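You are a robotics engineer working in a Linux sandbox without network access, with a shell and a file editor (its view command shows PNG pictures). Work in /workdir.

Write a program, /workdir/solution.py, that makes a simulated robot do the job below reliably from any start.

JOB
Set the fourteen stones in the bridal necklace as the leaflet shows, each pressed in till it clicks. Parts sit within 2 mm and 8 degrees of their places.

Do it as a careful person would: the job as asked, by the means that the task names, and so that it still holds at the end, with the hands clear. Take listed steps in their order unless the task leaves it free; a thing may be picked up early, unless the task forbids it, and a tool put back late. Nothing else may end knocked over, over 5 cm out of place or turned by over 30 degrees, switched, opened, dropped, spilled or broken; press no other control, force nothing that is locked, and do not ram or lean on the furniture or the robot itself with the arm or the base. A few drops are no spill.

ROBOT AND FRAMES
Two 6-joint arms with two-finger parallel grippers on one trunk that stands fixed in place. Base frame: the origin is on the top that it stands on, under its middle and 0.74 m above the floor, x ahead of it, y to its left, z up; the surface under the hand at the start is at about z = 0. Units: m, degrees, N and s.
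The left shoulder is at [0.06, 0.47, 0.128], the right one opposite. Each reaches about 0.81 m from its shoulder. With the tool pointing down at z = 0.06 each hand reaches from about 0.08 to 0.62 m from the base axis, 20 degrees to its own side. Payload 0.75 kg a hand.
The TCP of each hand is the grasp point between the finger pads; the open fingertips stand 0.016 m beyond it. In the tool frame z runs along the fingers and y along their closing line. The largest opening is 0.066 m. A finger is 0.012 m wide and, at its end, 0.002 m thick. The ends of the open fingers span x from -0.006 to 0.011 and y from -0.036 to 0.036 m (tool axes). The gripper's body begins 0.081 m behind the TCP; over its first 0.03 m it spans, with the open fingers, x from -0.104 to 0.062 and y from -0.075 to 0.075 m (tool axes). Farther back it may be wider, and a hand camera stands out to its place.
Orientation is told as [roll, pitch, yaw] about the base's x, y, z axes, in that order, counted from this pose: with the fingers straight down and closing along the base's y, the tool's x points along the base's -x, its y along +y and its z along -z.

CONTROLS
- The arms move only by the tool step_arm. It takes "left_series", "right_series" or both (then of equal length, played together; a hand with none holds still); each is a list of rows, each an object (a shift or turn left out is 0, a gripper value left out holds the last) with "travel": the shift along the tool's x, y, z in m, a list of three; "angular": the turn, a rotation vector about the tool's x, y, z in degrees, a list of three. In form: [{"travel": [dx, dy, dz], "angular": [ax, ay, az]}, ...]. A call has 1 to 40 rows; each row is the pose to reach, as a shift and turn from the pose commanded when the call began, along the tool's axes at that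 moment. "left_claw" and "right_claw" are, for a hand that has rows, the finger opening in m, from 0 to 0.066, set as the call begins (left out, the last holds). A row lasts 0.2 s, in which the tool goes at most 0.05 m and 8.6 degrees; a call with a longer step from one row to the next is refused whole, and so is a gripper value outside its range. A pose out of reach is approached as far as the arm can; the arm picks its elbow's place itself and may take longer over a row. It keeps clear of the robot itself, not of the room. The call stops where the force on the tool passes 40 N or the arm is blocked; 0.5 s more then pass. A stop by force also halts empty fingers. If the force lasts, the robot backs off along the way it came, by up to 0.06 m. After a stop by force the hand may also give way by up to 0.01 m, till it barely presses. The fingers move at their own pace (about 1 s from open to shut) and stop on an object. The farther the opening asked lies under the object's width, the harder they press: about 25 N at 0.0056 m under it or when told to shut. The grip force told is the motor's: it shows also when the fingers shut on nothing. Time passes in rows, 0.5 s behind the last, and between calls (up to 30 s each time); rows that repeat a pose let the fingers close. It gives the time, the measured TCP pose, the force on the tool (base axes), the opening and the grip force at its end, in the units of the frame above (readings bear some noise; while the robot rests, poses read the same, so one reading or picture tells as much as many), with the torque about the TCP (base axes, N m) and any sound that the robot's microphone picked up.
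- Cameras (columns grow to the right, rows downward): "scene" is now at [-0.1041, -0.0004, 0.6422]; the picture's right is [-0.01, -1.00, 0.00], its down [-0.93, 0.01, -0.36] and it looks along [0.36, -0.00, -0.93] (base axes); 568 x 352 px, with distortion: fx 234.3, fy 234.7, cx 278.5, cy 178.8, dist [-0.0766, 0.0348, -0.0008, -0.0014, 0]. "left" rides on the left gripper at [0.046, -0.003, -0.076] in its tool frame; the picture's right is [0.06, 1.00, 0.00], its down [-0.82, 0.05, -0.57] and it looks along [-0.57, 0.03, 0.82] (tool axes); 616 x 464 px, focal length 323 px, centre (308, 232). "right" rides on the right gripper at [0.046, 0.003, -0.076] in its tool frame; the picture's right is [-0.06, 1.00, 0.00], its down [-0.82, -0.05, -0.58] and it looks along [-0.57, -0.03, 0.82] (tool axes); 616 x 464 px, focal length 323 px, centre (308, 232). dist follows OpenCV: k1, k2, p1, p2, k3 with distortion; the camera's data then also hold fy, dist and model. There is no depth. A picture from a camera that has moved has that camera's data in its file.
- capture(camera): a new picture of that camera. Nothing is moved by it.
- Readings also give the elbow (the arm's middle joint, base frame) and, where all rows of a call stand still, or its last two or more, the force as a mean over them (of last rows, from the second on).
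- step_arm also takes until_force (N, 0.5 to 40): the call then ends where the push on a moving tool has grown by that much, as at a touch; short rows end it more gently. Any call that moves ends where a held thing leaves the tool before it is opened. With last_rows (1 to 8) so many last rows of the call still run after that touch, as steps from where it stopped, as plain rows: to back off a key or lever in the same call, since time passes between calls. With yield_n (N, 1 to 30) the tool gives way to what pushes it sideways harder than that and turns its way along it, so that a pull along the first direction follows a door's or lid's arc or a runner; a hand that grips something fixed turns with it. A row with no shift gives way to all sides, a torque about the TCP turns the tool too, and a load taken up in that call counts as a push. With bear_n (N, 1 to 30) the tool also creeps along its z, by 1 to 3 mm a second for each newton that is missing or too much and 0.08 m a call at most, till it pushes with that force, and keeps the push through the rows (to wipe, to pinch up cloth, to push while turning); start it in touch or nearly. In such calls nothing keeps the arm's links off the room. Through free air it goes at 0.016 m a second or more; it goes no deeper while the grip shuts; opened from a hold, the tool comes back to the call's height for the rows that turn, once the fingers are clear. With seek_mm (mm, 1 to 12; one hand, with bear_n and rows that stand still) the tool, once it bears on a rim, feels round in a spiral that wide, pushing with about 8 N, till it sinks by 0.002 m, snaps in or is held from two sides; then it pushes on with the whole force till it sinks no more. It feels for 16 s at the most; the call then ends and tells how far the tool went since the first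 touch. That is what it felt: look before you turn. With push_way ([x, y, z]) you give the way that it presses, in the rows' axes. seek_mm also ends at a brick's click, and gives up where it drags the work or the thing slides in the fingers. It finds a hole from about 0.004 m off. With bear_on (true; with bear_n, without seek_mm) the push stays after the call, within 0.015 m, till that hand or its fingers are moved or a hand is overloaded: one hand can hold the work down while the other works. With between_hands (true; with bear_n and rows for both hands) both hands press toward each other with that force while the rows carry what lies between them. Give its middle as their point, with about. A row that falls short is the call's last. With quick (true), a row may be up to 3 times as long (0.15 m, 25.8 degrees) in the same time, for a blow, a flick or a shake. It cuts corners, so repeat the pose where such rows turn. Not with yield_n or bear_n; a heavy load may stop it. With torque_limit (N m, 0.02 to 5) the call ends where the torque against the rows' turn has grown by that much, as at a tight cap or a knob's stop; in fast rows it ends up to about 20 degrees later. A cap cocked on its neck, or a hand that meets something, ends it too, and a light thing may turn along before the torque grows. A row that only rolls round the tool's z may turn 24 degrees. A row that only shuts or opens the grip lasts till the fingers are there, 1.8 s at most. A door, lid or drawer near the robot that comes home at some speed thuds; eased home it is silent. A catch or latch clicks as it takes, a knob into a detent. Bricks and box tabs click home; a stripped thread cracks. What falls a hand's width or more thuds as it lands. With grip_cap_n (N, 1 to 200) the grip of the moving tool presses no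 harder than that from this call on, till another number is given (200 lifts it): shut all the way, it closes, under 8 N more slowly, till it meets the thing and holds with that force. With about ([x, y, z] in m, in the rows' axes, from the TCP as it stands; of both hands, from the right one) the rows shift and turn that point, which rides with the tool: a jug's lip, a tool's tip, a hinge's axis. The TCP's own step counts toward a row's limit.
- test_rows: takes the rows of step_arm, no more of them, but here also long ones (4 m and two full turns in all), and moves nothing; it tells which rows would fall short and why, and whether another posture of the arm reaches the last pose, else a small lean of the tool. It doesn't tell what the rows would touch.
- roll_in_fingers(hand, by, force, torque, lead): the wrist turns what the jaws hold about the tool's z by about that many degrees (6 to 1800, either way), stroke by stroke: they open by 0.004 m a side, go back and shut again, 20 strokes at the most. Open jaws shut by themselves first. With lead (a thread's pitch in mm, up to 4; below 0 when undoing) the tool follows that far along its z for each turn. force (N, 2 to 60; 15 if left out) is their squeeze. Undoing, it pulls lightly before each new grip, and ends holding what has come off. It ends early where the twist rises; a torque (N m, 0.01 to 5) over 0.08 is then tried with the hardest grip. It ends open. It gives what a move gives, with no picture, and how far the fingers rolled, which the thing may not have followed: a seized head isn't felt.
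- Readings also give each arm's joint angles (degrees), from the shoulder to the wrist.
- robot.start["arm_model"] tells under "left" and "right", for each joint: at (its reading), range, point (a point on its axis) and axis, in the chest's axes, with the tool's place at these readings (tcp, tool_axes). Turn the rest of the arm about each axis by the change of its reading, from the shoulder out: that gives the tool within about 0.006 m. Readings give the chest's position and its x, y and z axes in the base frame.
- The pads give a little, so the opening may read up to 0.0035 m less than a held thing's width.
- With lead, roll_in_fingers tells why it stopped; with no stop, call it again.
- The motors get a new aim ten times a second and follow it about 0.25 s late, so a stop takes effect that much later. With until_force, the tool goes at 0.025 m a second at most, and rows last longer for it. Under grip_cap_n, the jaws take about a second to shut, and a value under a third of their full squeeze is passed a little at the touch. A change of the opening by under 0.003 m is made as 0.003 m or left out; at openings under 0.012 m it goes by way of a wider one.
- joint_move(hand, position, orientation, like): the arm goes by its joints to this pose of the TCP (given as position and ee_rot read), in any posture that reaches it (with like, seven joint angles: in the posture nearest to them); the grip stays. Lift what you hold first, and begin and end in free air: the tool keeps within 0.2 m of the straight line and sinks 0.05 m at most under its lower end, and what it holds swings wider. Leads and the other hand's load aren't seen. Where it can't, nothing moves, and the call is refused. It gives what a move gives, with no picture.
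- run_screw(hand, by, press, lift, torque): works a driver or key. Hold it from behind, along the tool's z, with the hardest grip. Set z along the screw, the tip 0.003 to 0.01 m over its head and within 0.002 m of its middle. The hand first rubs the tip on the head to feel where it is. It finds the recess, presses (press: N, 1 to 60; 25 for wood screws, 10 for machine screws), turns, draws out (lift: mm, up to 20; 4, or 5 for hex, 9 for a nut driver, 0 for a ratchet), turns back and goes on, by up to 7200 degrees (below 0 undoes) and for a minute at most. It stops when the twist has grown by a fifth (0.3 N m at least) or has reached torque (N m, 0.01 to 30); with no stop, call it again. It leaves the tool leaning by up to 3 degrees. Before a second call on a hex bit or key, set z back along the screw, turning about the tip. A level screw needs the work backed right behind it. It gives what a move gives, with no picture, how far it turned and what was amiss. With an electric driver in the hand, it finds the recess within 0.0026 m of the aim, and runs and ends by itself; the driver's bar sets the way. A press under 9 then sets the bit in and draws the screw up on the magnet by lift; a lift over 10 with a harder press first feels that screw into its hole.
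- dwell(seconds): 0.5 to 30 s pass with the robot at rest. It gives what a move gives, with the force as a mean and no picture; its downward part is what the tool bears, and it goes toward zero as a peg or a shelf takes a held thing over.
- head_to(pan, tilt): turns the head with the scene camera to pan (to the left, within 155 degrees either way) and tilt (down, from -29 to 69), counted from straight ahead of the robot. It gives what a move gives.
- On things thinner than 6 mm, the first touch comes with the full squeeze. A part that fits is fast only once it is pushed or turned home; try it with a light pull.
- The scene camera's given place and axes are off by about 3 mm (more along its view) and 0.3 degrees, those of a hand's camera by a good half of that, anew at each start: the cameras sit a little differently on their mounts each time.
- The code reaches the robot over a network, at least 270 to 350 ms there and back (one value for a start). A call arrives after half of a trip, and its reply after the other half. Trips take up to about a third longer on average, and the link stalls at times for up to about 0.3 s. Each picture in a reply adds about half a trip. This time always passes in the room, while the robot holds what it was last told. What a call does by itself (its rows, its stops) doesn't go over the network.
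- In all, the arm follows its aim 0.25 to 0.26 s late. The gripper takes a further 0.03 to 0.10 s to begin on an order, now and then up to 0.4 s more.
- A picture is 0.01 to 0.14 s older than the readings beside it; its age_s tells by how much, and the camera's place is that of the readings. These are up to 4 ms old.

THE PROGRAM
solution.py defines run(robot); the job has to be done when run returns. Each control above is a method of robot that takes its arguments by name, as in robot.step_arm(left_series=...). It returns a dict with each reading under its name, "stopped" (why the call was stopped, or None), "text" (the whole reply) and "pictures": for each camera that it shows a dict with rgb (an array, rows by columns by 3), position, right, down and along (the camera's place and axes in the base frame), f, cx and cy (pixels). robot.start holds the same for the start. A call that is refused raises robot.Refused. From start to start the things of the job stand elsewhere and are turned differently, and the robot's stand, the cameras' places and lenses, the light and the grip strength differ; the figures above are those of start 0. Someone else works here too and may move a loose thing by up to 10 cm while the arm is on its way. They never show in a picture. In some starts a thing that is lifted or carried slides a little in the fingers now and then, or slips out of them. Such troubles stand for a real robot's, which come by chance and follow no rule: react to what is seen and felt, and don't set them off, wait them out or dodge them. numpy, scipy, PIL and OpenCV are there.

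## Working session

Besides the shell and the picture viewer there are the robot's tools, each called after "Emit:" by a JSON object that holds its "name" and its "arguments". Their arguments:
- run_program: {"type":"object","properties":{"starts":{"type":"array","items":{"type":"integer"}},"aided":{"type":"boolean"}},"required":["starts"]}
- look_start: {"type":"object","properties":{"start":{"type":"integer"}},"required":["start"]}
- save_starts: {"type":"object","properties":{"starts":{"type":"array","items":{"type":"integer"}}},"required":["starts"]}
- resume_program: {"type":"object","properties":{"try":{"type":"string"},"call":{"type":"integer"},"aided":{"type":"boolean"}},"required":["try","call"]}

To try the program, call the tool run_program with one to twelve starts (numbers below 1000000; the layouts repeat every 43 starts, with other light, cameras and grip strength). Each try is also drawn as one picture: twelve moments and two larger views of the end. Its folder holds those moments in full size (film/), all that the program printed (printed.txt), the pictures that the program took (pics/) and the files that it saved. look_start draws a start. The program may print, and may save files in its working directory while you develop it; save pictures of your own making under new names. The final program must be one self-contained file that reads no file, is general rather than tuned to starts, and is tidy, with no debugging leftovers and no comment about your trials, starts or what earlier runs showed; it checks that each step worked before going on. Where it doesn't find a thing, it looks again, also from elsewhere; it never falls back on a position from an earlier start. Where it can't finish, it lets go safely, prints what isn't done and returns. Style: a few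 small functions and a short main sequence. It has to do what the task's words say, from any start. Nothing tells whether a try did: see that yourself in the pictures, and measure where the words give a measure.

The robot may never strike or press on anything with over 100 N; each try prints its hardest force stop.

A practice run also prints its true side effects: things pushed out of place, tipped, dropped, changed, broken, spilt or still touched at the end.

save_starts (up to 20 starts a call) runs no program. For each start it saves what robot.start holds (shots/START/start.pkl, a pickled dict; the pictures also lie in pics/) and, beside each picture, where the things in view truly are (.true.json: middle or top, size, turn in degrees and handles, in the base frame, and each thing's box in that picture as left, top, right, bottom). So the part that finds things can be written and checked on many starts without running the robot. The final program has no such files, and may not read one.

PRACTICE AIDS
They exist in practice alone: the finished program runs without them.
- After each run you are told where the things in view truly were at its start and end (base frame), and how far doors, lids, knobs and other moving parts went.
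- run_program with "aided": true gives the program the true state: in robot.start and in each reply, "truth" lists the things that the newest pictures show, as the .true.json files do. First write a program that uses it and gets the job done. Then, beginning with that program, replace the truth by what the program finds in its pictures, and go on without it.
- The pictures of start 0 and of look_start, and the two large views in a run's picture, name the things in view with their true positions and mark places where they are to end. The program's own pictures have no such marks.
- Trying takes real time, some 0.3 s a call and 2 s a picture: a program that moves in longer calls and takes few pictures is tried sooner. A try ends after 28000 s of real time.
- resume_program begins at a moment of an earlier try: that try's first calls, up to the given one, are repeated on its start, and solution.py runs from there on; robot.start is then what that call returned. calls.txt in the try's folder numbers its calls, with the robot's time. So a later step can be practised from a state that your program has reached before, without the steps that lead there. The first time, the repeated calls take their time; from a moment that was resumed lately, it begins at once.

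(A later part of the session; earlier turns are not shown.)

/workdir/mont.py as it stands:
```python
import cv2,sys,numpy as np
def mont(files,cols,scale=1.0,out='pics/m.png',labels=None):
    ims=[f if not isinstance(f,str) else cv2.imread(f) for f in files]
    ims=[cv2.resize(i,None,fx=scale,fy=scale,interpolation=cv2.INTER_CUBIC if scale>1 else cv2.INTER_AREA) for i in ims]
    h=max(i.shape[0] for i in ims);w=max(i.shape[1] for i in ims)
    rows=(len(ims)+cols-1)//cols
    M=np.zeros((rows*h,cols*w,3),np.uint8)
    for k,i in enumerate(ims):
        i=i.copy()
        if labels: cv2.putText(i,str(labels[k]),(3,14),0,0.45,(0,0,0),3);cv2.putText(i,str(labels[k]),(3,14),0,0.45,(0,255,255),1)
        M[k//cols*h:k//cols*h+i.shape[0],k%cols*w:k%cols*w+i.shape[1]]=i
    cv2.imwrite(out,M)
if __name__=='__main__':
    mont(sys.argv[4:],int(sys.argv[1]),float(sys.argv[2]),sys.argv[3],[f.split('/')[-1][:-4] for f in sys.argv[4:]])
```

View /workdir/pics/m.png

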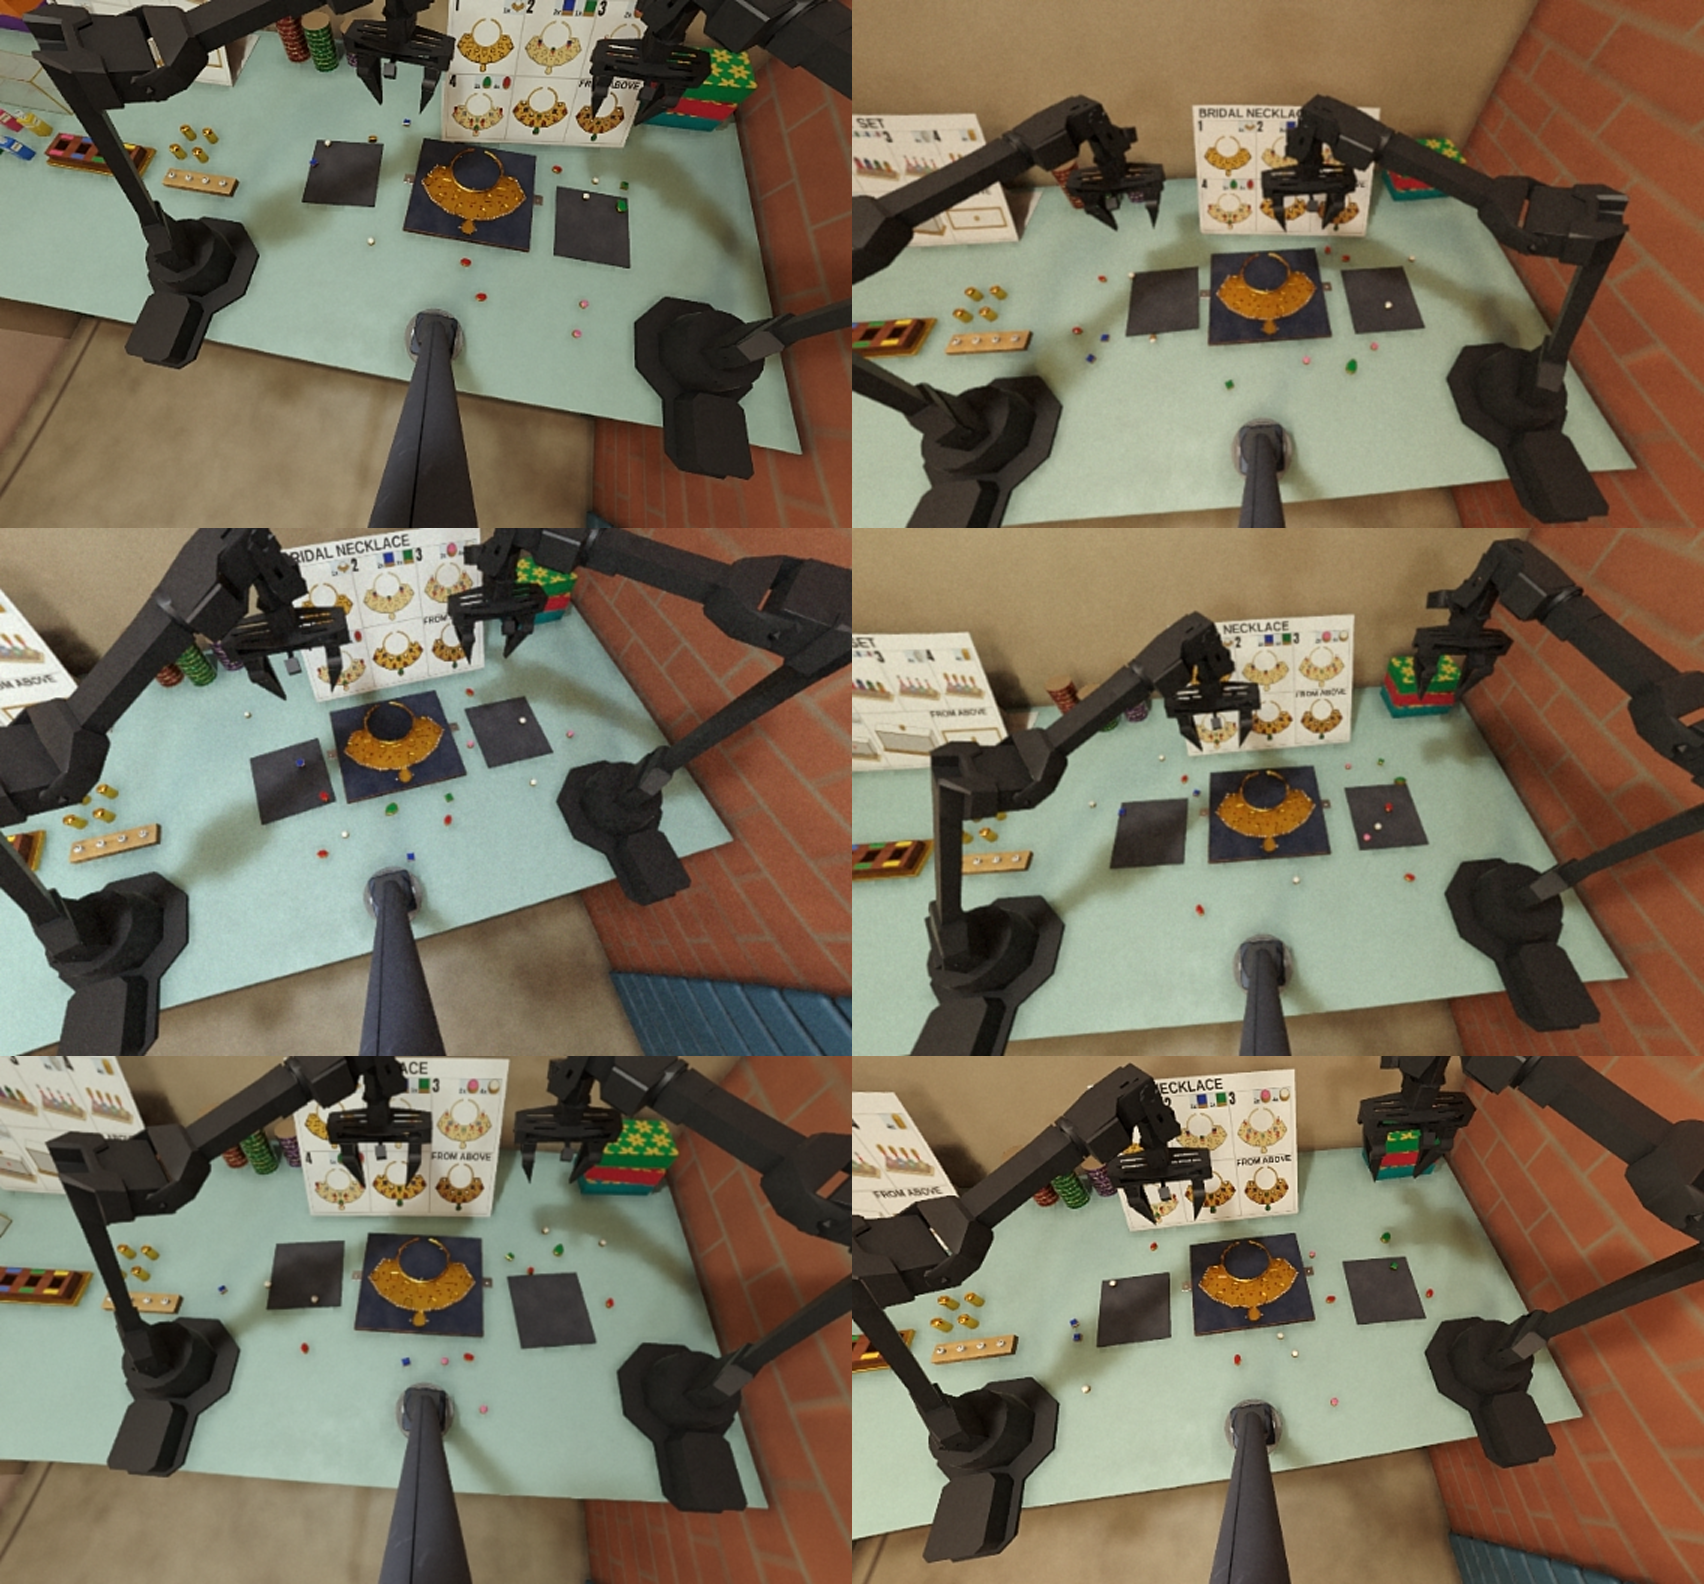

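View /workdir/pics/m2.png

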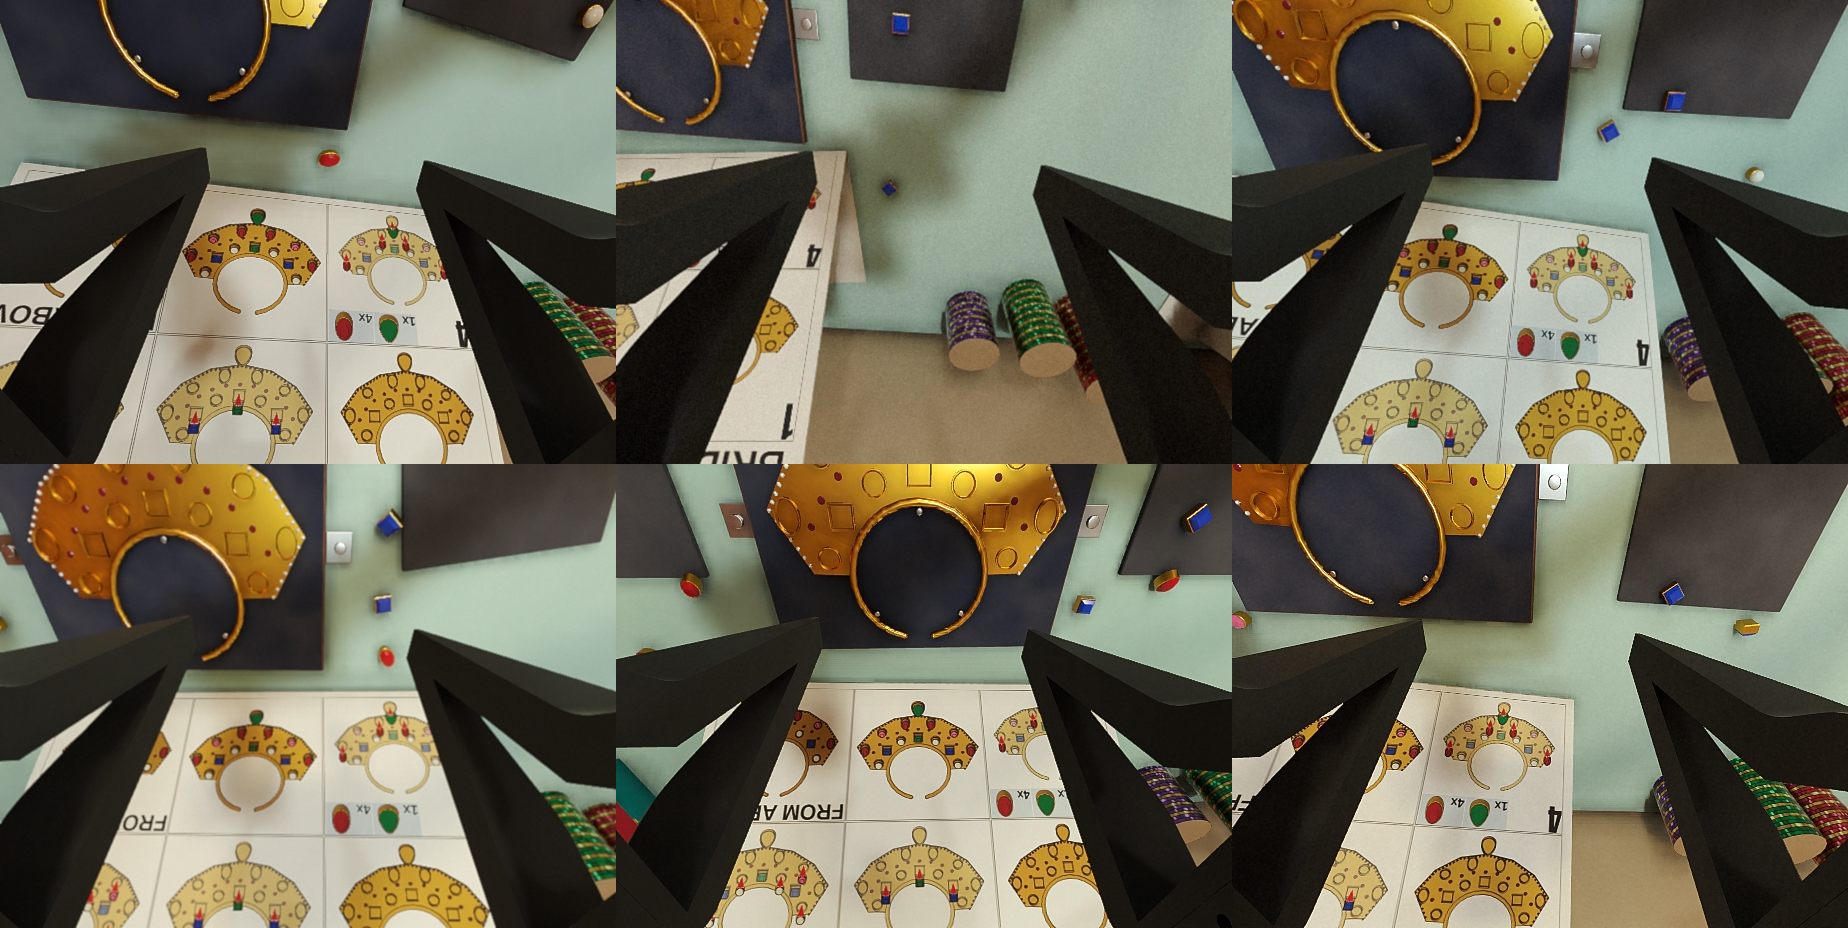

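```bash
cd /workdir; cat > lib0.py <<'E'
import numpy as np, cv2, pickle
from scipy.spatial.transform import Rotation as Rot
DOWN = np.diag([-1., 1., -1.])
def ori(rpy): return Rot.from_euler('xyz', rpy, degrees=True).as_matrix() @ DOWN
class Arm:
    def __init__(s, robot, side):
        s.robot, s.side = robot, side
        s.read(robot.start)
    def read(s, r):
        s.r = r
        s.p = np.array(r[s.side+'_position'], float); s.R = ori(r[s.side+'_ee_rot'])
        s.open = r[s.side+'_opening']
        return r
    def move(s, p, R, claw=None, step=0.03, hold=0, **kw):
        d = s.R.T @ (np.array(p)-s.p); w = Rot.from_matrix(s.R.T@R).as_rotvec(degrees=True)
        n = int(max(1, np.ceil(np.linalg.norm(d)/step), np.ceil(np.linalg.norm(w)/8)))
        rows=[dict(travel=list(d*k/n), angular=list(w*k/n)) for k in range(1,n+1)]
        rows+=rows[-1:]*hold
        a={s.side+'_series':rows}
        if claw is not None: a[s.side+'_claw']=claw
        return s.read(s.robot.step_arm(**a, **kw))
N=[0]
def keep(r,name):
    pickle.dump(r,open(f'{N[0]:03d}_{name}.pkl','wb')); N[0]+=1
E
cat lib0.py > solution.py; cat >> solution.py <<'E'
import time
def run(robot):
    L=Arm(robot,'left'); R=Arm(robot,'right')
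    print([m for m in dir(robot) if not m.startswith('_')])
    t=time.time()
    r=L.move([0.27,0.33,0.25],ori([0,0,0])); print(r['text']); print(r.keys(), r['pictures'].keys(), time.time()-t)
    r=robot.head_to(pan=0,tilt=45); print(r['text']); print(r.get('pictures',{}).keys())
    r=robot.capture(camera='scene'); print(r['text']); keep(r,'scene'); print(r.keys())
    r=L.move([0.30,0.02,0.14],ori([0,0,0])); print(r['text'])
    r=robot.capture(camera='left'); keep(r,'left')
    r=L.move([0.30,0.02,0.14],ori([0,0,0])); print(r['text'])
    r=L.move([0.27,0.02,0.11],ori([0,25,0])); print(r['text'])
    r=robot.capture(camera='left'); keep(r,'left')
    r=L.move([0.25,0.02,0.08],ori([0,0,0]),claw=0.03); print(r['text'])
    r=robot.capture(camera='left'); keep(r,'left')
    r=L.move([0.36,0.0,0.16],ori([0,-25,0]),claw=0.066); print(r['text'])
    r=robot.capture(camera='left'); keep(r,'left')
    r=L.move([0.33,0.0,0.19],ori([0,-35,0]),claw=0.066); print(r['text'])
    r=robot.capture(camera='left'); keep(r,'left')
    r=L.move([0.33,0.165,0.10],ori([0,0,0]),claw=0.066); print(r['text'])
    r=L.move([0.338,0.165,0.05],ori([0,0,0]),claw=0.03); print(r['text'])
    r=robot.capture(camera='left'); keep(r,'left')
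    r=L.move([0.338,0.165,0.1],ori([0,0,0]),claw=0.0); print(r['text'])
    r=robot.dwell(seconds=1); print(r['text'])
    r=robot.capture(camera='left'); keep(r,'left')
E
```

```text
(no output)
```

Emit:
{"name": "run_program", "arguments": {"starts": [0], "aided": true}}

```text
start 0: the program ran to its end; ended at 28 s after 20 calls; force stops 0; side effects: none; picture: runs/005_start0/film.png
truly, at the start (base frame, m): green square stone middle [0.083, -0.333, 0.006], turned 137.0 degrees; blue square stone middle [0.353, 0.232, 0.012], turned -170.0 degrees; blue square stone middle [0.151, 0.378, 0.006], turned 114.0 degrees; white pearl stone middle [0.216, -0.288, 0.006], turned 180.0 degrees; white pearl stone middle [0.417, -0.175, 0.006], turned -2.0 degrees; white pearl stone middle [0.205, 0.375, 0.006], turned 145.0 degrees; white pearl stone middle [0.115, 0.055, 0.006], turned -139.0 degrees; pink round stone middle [0.251, -0.156, 0.006], turned 133.0 degrees; pink round stone middle [0.06, -0.1, 0.006], turned 158.0 degrees; red oval stone middle [0.108, -0.09, 0.006], turned -63.0 degrees; red oval stone middle [0.338, 0.165, 0.007], turned 18.0 degrees; red oval stone middle [0.325, -0.124, 0.006], turned 47.0 degrees; red oval stone middle [0.07, 0.236, 0.006], turned -120.0 degrees; green pear stone middle [0.263, -0.372, 0.01], turned 79.0 degrees; bridal necklace middle [0.273, 0.02, 0.015], turned -90.0 degrees; leaflet middle [0.541, -0.016, 0.133], turned -89.0 degrees
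truly, at the end (base frame, m): green square stone middle [0.083, -0.333, 0.006], turned 137.0 degrees; blue square stone middle [0.353, 0.232, 0.012], turned -170.0 degrees; blue square stone middle [0.151, 0.378, 0.006], turned 114.0 degrees; white pearl stone middle [0.216, -0.288, 0.006], turned 180.0 degrees; white pearl stone middle [0.417, -0.175, 0.006], turned -2.0 degrees; white pearl stone middle [0.205, 0.375, 0.006], turned 145.0 degrees; white pearl stone middle [0.115, 0.055, 0.006], turned -139.0 degrees; pink round stone middle [0.06, -0.1, 0.006], turned 158.0 degrees; red oval stone middle [0.108, -0.09, 0.006], turned -63.0 degrees; red oval stone middle [0.338, 0.165, 0.007], turned 18.0 degrees; red oval stone middle [0.325, -0.124, 0.006], turned 47.0 degrees; red oval stone middle [0.07, 0.236, 0.006], turned -120.0 degrees; green pear stone middle [0.263, -0.372, 0.01], turned 79.0 degrees; bead mat middle [0.281, 0.258, 0.003], turned -91.0 degrees; bridal necklace middle [0.273, 0.02, 0.015], turned -90.0 degrees; leaflet middle [0.541, -0.016, 0.133], turned -89.0 degrees
 -120.0]
chest position: [0.0001, -0.0, 0.1281]
chest axes: [[1.0, 0.0, 0.0], [0.0, 1.0, 0.0], [0.0, 0.0, 1.0]]
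head pan, tilt: [0.0, 44.9]
time: 23.3
left_position: [0.3378, 0.1638, 0.0578]
left_ee_rot: [-0.9, -0.4, -0.2]
left_ft_force: [0.2, -1.2, 1.0]
left_wrist_torque: [0.0, 0.0, 0.04]
left_opening: 0.03
left_finger_force: 0.1
left_joint angles: [47.6, 17.1, 0.0, 100.7, 0.4, 61.3, 47.2]
left_elbow: [0.158, 0.363, 0.3971]
right_position: [0.3228, -0.3728, 0.3331]
right_ee_rot: [-0.3, 0.9, -0.1]
right_ft_force: [0.0, -0.1, -0.1]
right_wrist_torque: [-0.04, 0.01, -0.02]
right_opening: 0.066
right_finger_force: 0.1
right_joint angles: [20.3, -11.2, 0.0, 81.9, 0.1, 110.2, 20.3]
right_elbow: [0.0599, -0.4701, 0.4341]
left joints allow a turn about the tool's z of: [220.0, -120.0]
chest position: [0.0001, -0.0, 0.1281]
chest axes: [[1.0, 0.0, 0.0], [0.0, 1.0, 0.0], [0.0, 0.0, 1.0]]
head pan, tilt: [0.0, 44.9]
time: 25.1
left_position: [0.3347, 0.1687, 0.0846]
left_ee_rot: [1.1, 1.3, -0.3]
left_ft_force: [0.2, 0.2, -1.7]
left_wrist_torque: [0.03, -0.01, -0.02]
left_opening: 0.0
left_finger_force: 19.7
left_joint angles: [47.5, 15.4, 0.0, 97.5, 0.2, 68.7, 47.1]
left_elbow: [0.1531, 0.369, 0.4011]
right_position: [0.3228, -0.3728, 0.3331]
right_ee_rot: [-0.3, 0.9, -0.1]
right_ft_force: [-0.4, -0.1, 0.0]
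right_wrist_torque: [-0.01, 0.06, 0.01]
right_opening: 0.066
right_finger_force: 0.0
right_joint angles: [20.3, -11.2, 0.0, 81.9, 0.1, 110.2, 20.3]
right_elbow: [0.0599, -0.4701, 0.4341]
left joints allow a turn about the tool's z of: [220.0, -120.0]
chest position: [0.0001, -0.0, 0.1281]
chest axes: [[1.0, 0.0, 0.0], [0.0, 1.0, 0.0], [0.0, 0.0, 1.0]]
head pan, tilt: [0.0, 44.9]
time: 27.0
left_position: [0.3346, 0.1689, 0.0849]
left_ee_rot: [1.2, 1.3, -0.3]
left_ft_force: [-0.2, -0.3, -2.6]
left_mean force: [-0.42, 0.44, -2.05]
left_wrist_torque: [-0.05, -0.06, -0.03]
left_opening: 0.0
left_finger_force: 20.1
left_joint angles: [47.5, 15.4, 0.0, 97.4, 0.2, 68.9, 47.1]
left_elbow: [0.1531, 0.369, 0.4011]
right_position: [0.3228, -0.3728, 0.3331]
right_ee_rot: [-0.3, 0.9, -0.1]
right_ft_force: [-1.1, 0.3, -1.3]
right_mean force: [-0.19, -0.19, -0.02]
right_wrist_torque: [-0.01, 0.03, -0.04]
right_opening: 0.066
right_finger_force: 0.0
right_joint angles: [20.3, -11.2, 0.0, 81.9, 0.1, 110.2, 20.3]
right_elbow: [0.0599, -0.4701, 0.4341]
chest position: [0.0001, -0.0, 0.1281]
chest axes: [[1.0, 0.0, 0.0], [0.0, 1.0, 0.0], [0.0, 0.0, 1.0]]
head pan, tilt: [0.0, 44.9]
```

```bash
cd /workdir; ls -R runs/005_start0; cat runs/005_start0/calls.txt | cut -c1-200; grep -v -E "^right_|^chest|^head" runs/005_start0/printed.txt | head -120
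```

```text
runs/005_start0:
000_scene.pkl
001_left.pkl
002_left.pkl
003_left.pkl
004_left.pkl
005_left.pkl
006_left.pkl
007_left.pkl
calls.txt
film
film.png
pics
printed.txt
solution.py

runs/005_start0/film:
00_0s.png
01_0s.png
02_5s.png
03_5s.png
04_10s.png
05_10s.png
06_17s.png
07_17s.png
08_23s.png
09_23s.png
10_28s.png
11_28s.png

runs/005_start0/pics:
000_left.json
000_left.png
000_right.json
000_right.png
000_scene.json
000_scene.png
003_scene.json
003_scene.png
005_left.json
005_left.png
009_left.json
009_left.png
011_left.json
011_left.png
014_left.json
014_left.png
016_left.json
016_left.png
020_left.json
020_left.png
023_left.json
023_left.png
1 3.0 s step_arm
2 4.7 s head_to
3 5.0 s capture
4 8.3 s step_arm
5 8.9 s capture
6 10.2 s step_arm
7 11.8 s step_arm
8 12.3 s capture
9 14.2 s step_arm
10 14.6 s capture
11 17.0 s step_arm
12 17.4 s capture
13 19.0 s step_arm
14 19.4 s capture
15 21.9 s step_arm
16 23.3 s step_arm
17 23.7 s capture
18 25.1 s step_arm
19 27.0 s dwell
20 27.4 s capture
['Refused', 'start']
time: 3.0
left_position: [0.2704, 0.329, 0.2489]
left_ee_rot: [-0.7, -0.3, 0.2]
left_ft_force: [2.4, -1.9, 1.6]
left_wrist_torque: [0.01, -0.06, -0.01]
left_opening: 0.066
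left_finger_force: 0.0
left_joint angles: [33.5, -20.4, 0.0, 106.8, 0.4, 92.9, 33.7]
left_elbow: [0.0188, 0.4971, 0.43]
left joints allow a turn about the tool's z of: [200.0, -140.0]
dict_keys(['stopped', 'text', 'time', 'left_position', 'left_ee_rot', 'left_ft_force', 'left_wrist_torque', 'left_opening', 'left_finger_force', 'left_joint angles', 'left_elbow', 'right_position', 'right_ee_rot', 'right_ft_force', 'right_wrist_torque', 'right_opening', 'right_finger_force', 'right_joint angles', 'right_elbow', "left joints allow a turn about the tool's z of", 'chest position', 'chest axes', 'head pan, tilt', 'truth', 'pictures']) dict_keys([]) 1.5464966297149658
time: 4.7
left_position: [0.2701, 0.3293, 0.2487]
left_ee_rot: [-0.7, -0.3, 0.0]
left_ft_force: [1.9, -2.2, 1.9]
left_wrist_torque: [-0.02, -0.02, 0.05]
left_opening: 0.066
left_finger_force: 0.0
left_joint angles: [33.5, -20.4, 0.0, 106.9, 0.5, 92.9, 33.5]
left_elbow: [0.0188, 0.4971, 0.43]
dict_keys([])
taken
dict_keys(['stopped', 'text', 'taken', 'truth', 'pictures'])
time: 8.3
left_position: [0.2975, 0.0268, 0.1395]
left_ee_rot: [0.7, 0.5, -0.4]
left_ft_force: [-2.4, 4.8, -0.8]
left_wrist_torque: [0.03, -0.04, -0.03]
left_opening: 0.066
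left_finger_force: 0.2
left_joint angles: [61.8, 31.1, 0.0, 61.7, 0.1, 88.0, 61.3]
left_elbow: [0.1572, 0.288, 0.3541]
left joints allow a turn about the tool's z of: [230.0, -110.0]
time: 10.2
left_position: [0.3005, 0.0205, 0.1401]
left_ee_rot: [0.1, -0.2, 0.1]
left_ft_force: [-3.1, 5.6, -1.0]
left_wrist_torque: [0.03, 0.06, -0.04]
left_opening: 0.066
left_finger_force: 0.1
left_joint angles: [61.9, 32.2, 0.0, 59.8, -0.1, 88.1, 62.0]
left_elbow: [0.159, 0.285, 0.35]
left joints allow a turn about the tool's z of: [230.0, -110.0]
time: 11.8
left_position: [0.2679, 0.0157, 0.1097]
left_ee_rot: [0.3, 24.6, 0.3]
left_ft_force: [-3.3, 5.1, -0.9]
left_wrist_torque: [0.0, 0.01, 0.04]
left_opening: 0.066
left_finger_force: 0.2
left_joint angles: [57.4, 40.8, 0.0, 54.0, 20.7, 98.6, 58.3]
left_elbow: [0.19, 0.2671, 0.3159]
left joints allow a turn about the tool's z of: [230.0, -110.0]
time: 14.2
left_position: [0.2519, 0.0182, 0.0731]
left_ee_rot: [0.0, 1.2, -0.2]
left_ft_force: [3.0, -5.0, 0.0]
left_wrist_torque: [0.02, 0.03, -0.02]
left_opening: 0.03
left_finger_force: 0.2
left_joint angles: [66.5, 30.6, 0.0, 75.5, 1.2, 74.4, 66.0]
left_elbow: [0.1411, 0.2829, 0.3561]
left joints allow a turn about the tool's z of: [240.0, -100.0]
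time: 17.0
left_position: [0.3564, 0.0013, 0.1659]
left_ee_rot: [-0.6, -25.4, 0.4]
left_ft_force: [-1.8, 5.2, -2.1]
left_wrist_torque: [-0.08, 0.04, 0.02]
left_opening: 0.066
left_finger_force: 0.0
left_joint angles: [65.7, 32.8, 0.0, 57.6, -23.2, 79.1, 68.2]
left_elbow: [0.1471, 0.2761, 0.348]
left joints allow a turn about the tool's z of: [240.0, -100.0]
time: 19.0
left_position: [0.3327, -0.0012, 0.1825]
left_ee_rot: [0.6, -34.8, -0.6]
left_ft_force: [2.1, -4.6, 1.8]
left_wrist_torque: [0.02, 0.04, 0.01]
left_opening: 0.066
left_finger_force: 0.1
left_joint angles: [71.4, 29.2, 0.0, 63.6, -33.7, 77.5, 75.6]
left_elbow: [0.1231, 0.282, 0.361]
left joints allow a turn about the tool's z of: [250.0, -100.0]
time: 21.9
left_position: [0.3299, 0.1645, 0.1048]
left_ee_rot: [-0.3, -0.5, 0.3]
left_ft_force: [2.8, -3.6, -0.4]
left_wrist_torque: [-0.04, -0.04, 0.01]
left_opening: 0.066
left_finger_force: 0.0
left_joint angles: [48.6, 12.8, 0.0, 97.4, -0.1, 69.4, 49.0]
left_elbow: [0.142, 0.3769, 0.407]
left joints allow a turn about the tool's z of: [220.0, -120.0]
time: 23.3
left_position: [0.3378, 0.1638, 0.0578]
left_ee_rot: [-0.9, -0.4, -0.2]
left_ft_force: [0.2, -1.2, 1.0]
left_wrist_torque: [0.0, 0.0, 0.04]
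left_opening: 0.03
left_finger_force: 0.1
left_joint angles: [47.6, 17.1, 0.0, 100.7, 0.4, 61.3, 47.2]
left_elbow: [0.158, 0.363, 0.3971]
left joints allow a turn about the tool's z of: [220.0, -120.0]
time: 25.1
left_position: [0.3347, 0.1687, 0.0846]
left_ee_rot: [1.1, 1.3, -0.3]
left_ft_force: [0.2, 0.2, -1.7]
left_wrist_torque: [0.03, -0.01, -0.02]
left_opening: 0.0
left_finger_force: 19.7
left_joint angles: [47.5, 15.4, 0.0, 97.5, 0.2, 68.7, 47.1]
left_elbow: [0.1531, 0.369, 0.4011]
left joints allow a turn about the tool's z of: [220.0, -120.0]
time: 27.0
left_position: [0.3346, 0.1689, 0.0849]
left_ee_rot: [1.2, 1.3, -0.3]
left_ft_force: [-0.2, -0.3, -2.6]
left_mean force: [-0.42, 0.44, -2.05]
left_wrist_torque: [-0.05, -0.06, -0.03]
```

View /workdir/runs/005_start0/film.png

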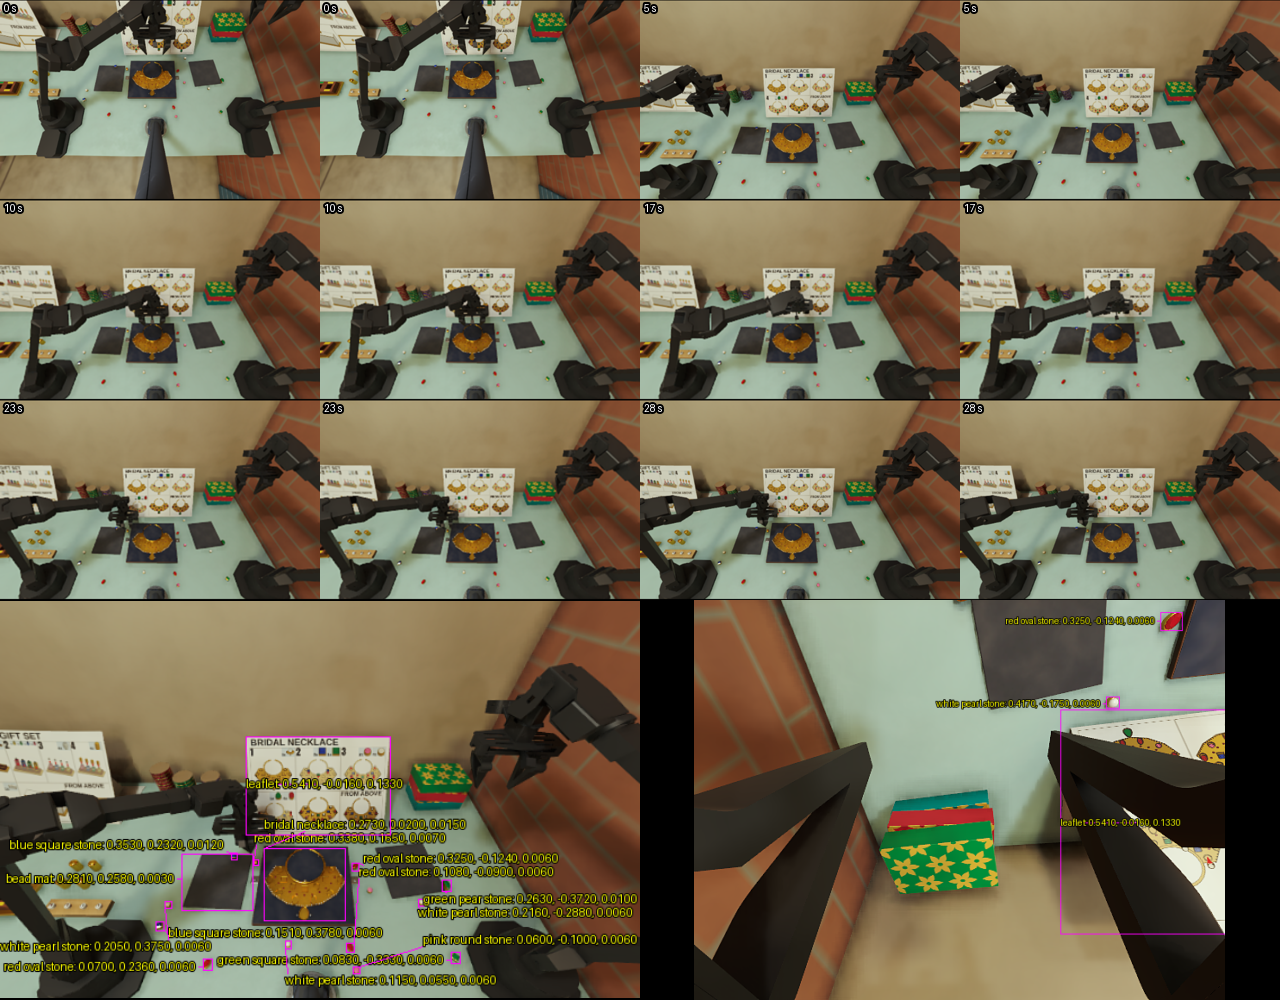

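```bash
cd /workdir; python3 mont.py 2 1.4 pics/m.png runs/005_start0/pics/{005,009,011,020}_left.png;  python3 -c "
import cv2
from mont import *
a=[cv2.rotate(cv2.imread(f'runs/005_start0/pics/{n}_left.png'),cv2.ROTATE_180) for n in ('014','016')]
mont(a,1,2,'pics/m2.png')"
```

```text
(no output)
```

View /workdir/pics/m.png

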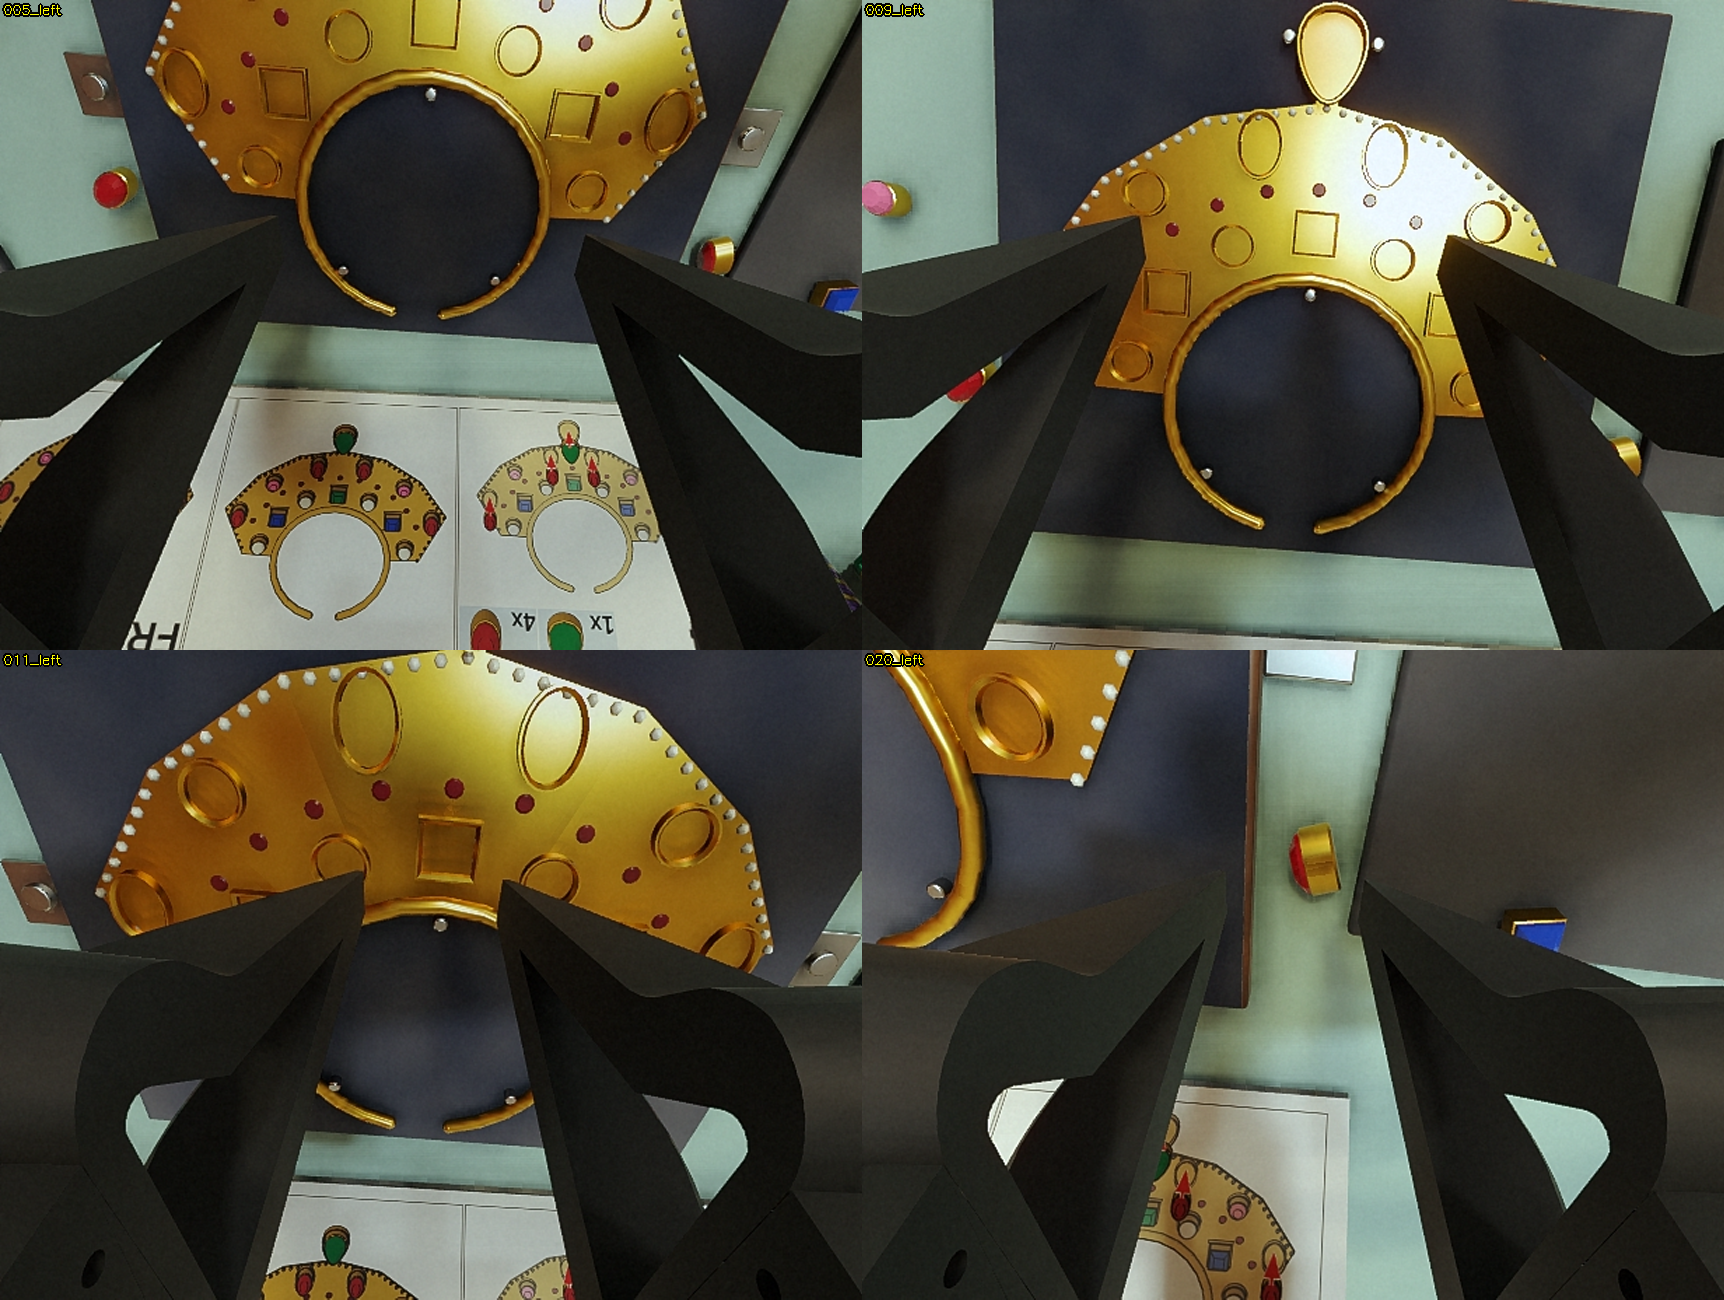

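View /workdir/pics/m2.png

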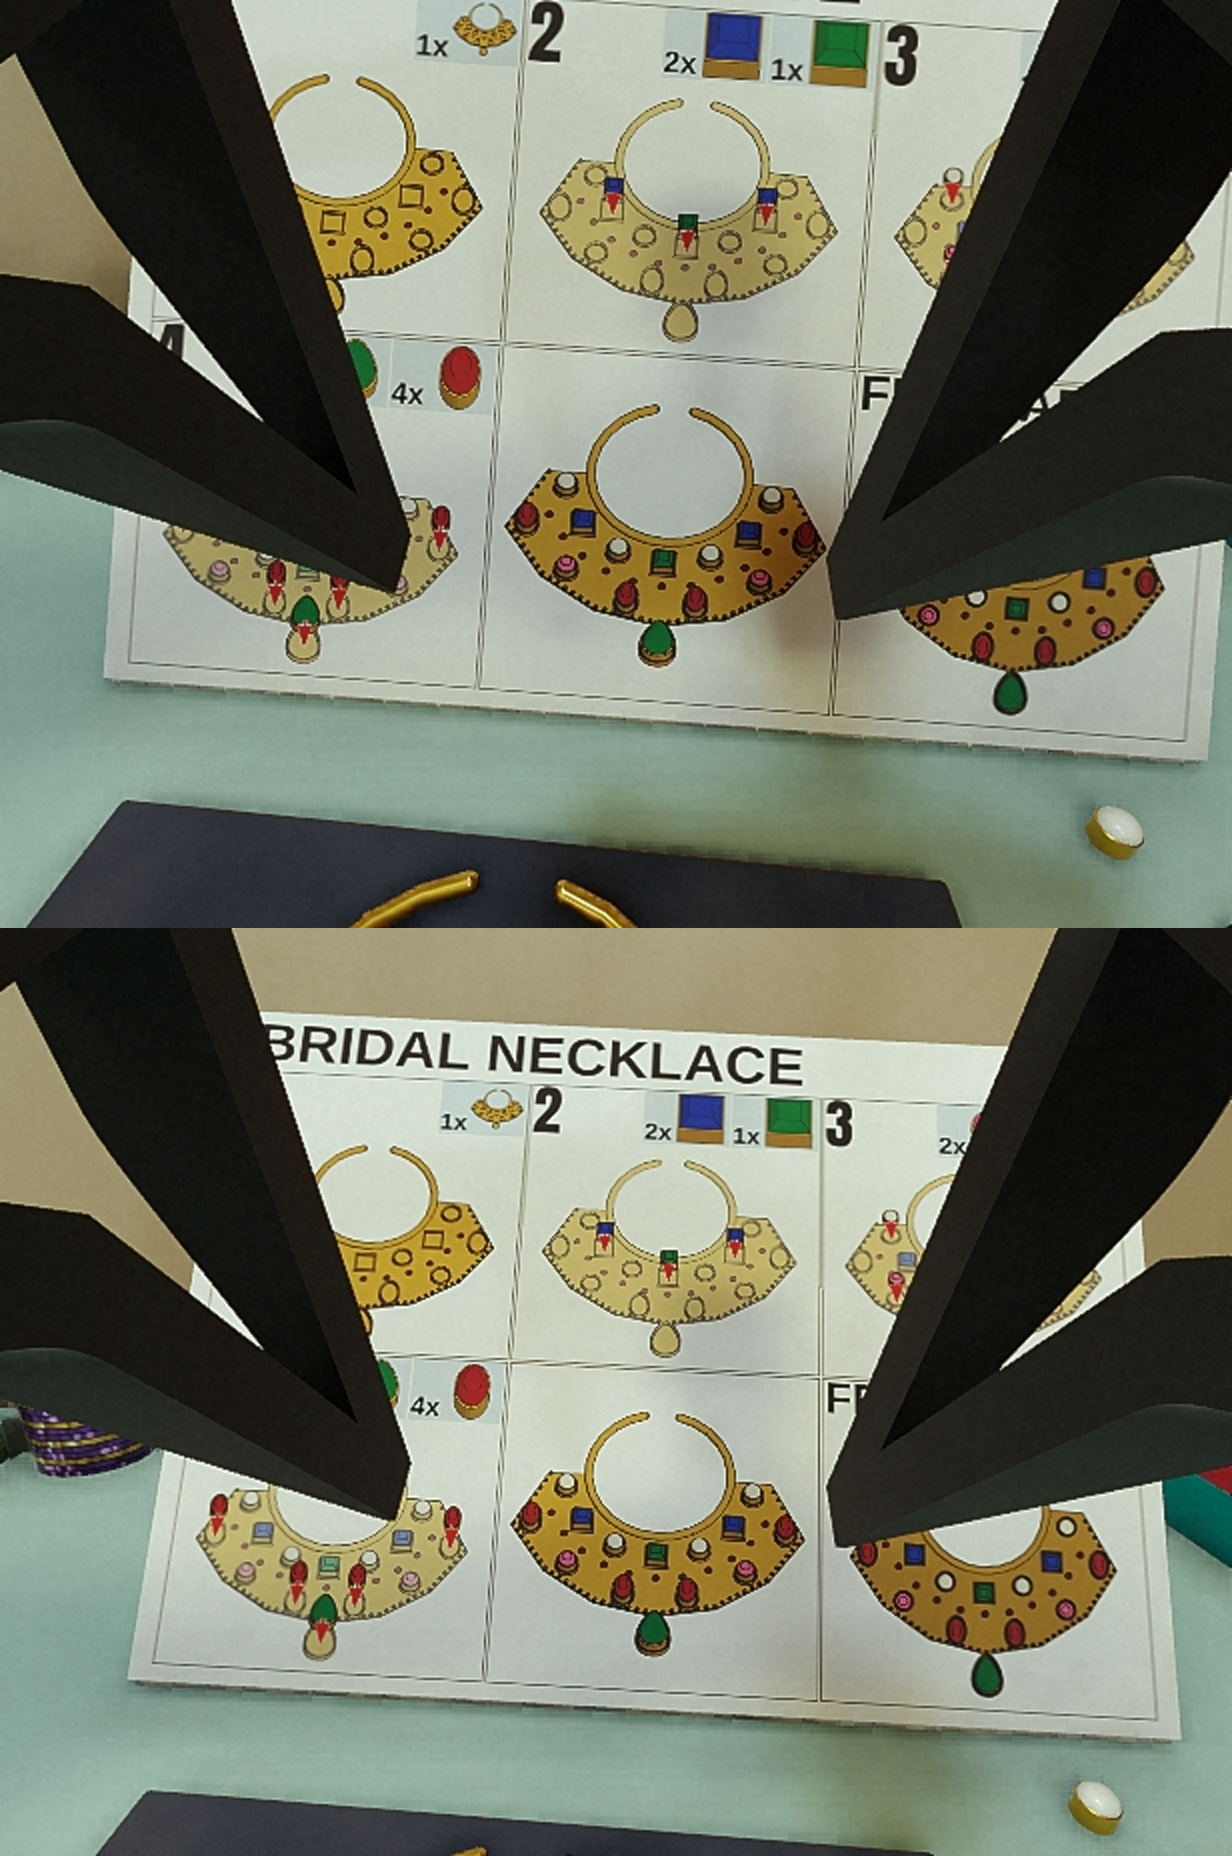

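```bash
cd /workdir; cat lib0.py > solution.py; cat >> solution.py <<'E'
import time
def shot(robot,A,name):
    r=robot.capture(camera=A.side); r['read']={k:v for k,v in A.r.items() if k not in('pictures',)}; keep(r,name)
def run(robot):
    L=Arm(robot,'left'); R=Arm(robot,'right')
    L.move([0.27,0.33,0.2],ori([0,0,0]))
    for A,sg in ((R,-1),(L,1)):
        for p,rpy,cl in [([0.24,0.02,0.13],[0,30,0],.066),([0.22,0.02,0.10],[0,33,0],.066),([0.25,0.02,0.08],[0,33,0],.066),([0.20,0.02,0.06],[0,33,0],.066),
              ([0.26,0.08,0.06],[0,33,0],.066),([0.26,-0.04,0.06],[0,33,0],.066),([0.33,0.02,0.07],[0,33,0],.066),
              ([0.22,0.02,0.10],[0,0,0],.066),([0.25,0.02,0.10],[0,10,sg*-45],.066),([0.25,0.02,0.10],[0,0,sg*-90],.066),([0.25,0.02,0.09],[0,0,sg*-150],.066),([0.25,0.02,0.09],[0,0,sg*30],.066),
              ([0.25,0.02,0.055],[0,0,0],.02),([0.29,0.10,0.055],[0,0,0],.02),([0.29,-0.06,0.055],[0,0,0],.02),([0.18,0.02,0.055],[0,0,0],.02)]:
            A.move(p,ori(rpy),claw=cl); A.move(p,ori(rpy),hold=1)
            shot(robot,A,A.side)
        A.move([0.25,0.02,0.07],ori([0,0,0]))
        print(A.side,'steps')
        for d in [[0,0,0]]*2+[[1,0,0]]*6+[[-1,0,0]]*8+[[0,1,0]]*6+[[0,-1,0]]*8+[[0,0,1]]*6+[[0,0,-1]]*8:
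            p0=A.p.copy()
            r=A.read(robot.step_arm(**{A.side+'_series':[dict(travel=list(A.R.T@np.array(d)*0.001))]}))
            print(d,np.round((A.p-p0)*1000,1),A.p,r[A.side+'_ee_rot'],r[A.side+'_ft_force'],r['time'])
        A.move([0.27,0.33*sg,0.2],ori([0,0,0]))
E
```

```text
(no output)
```

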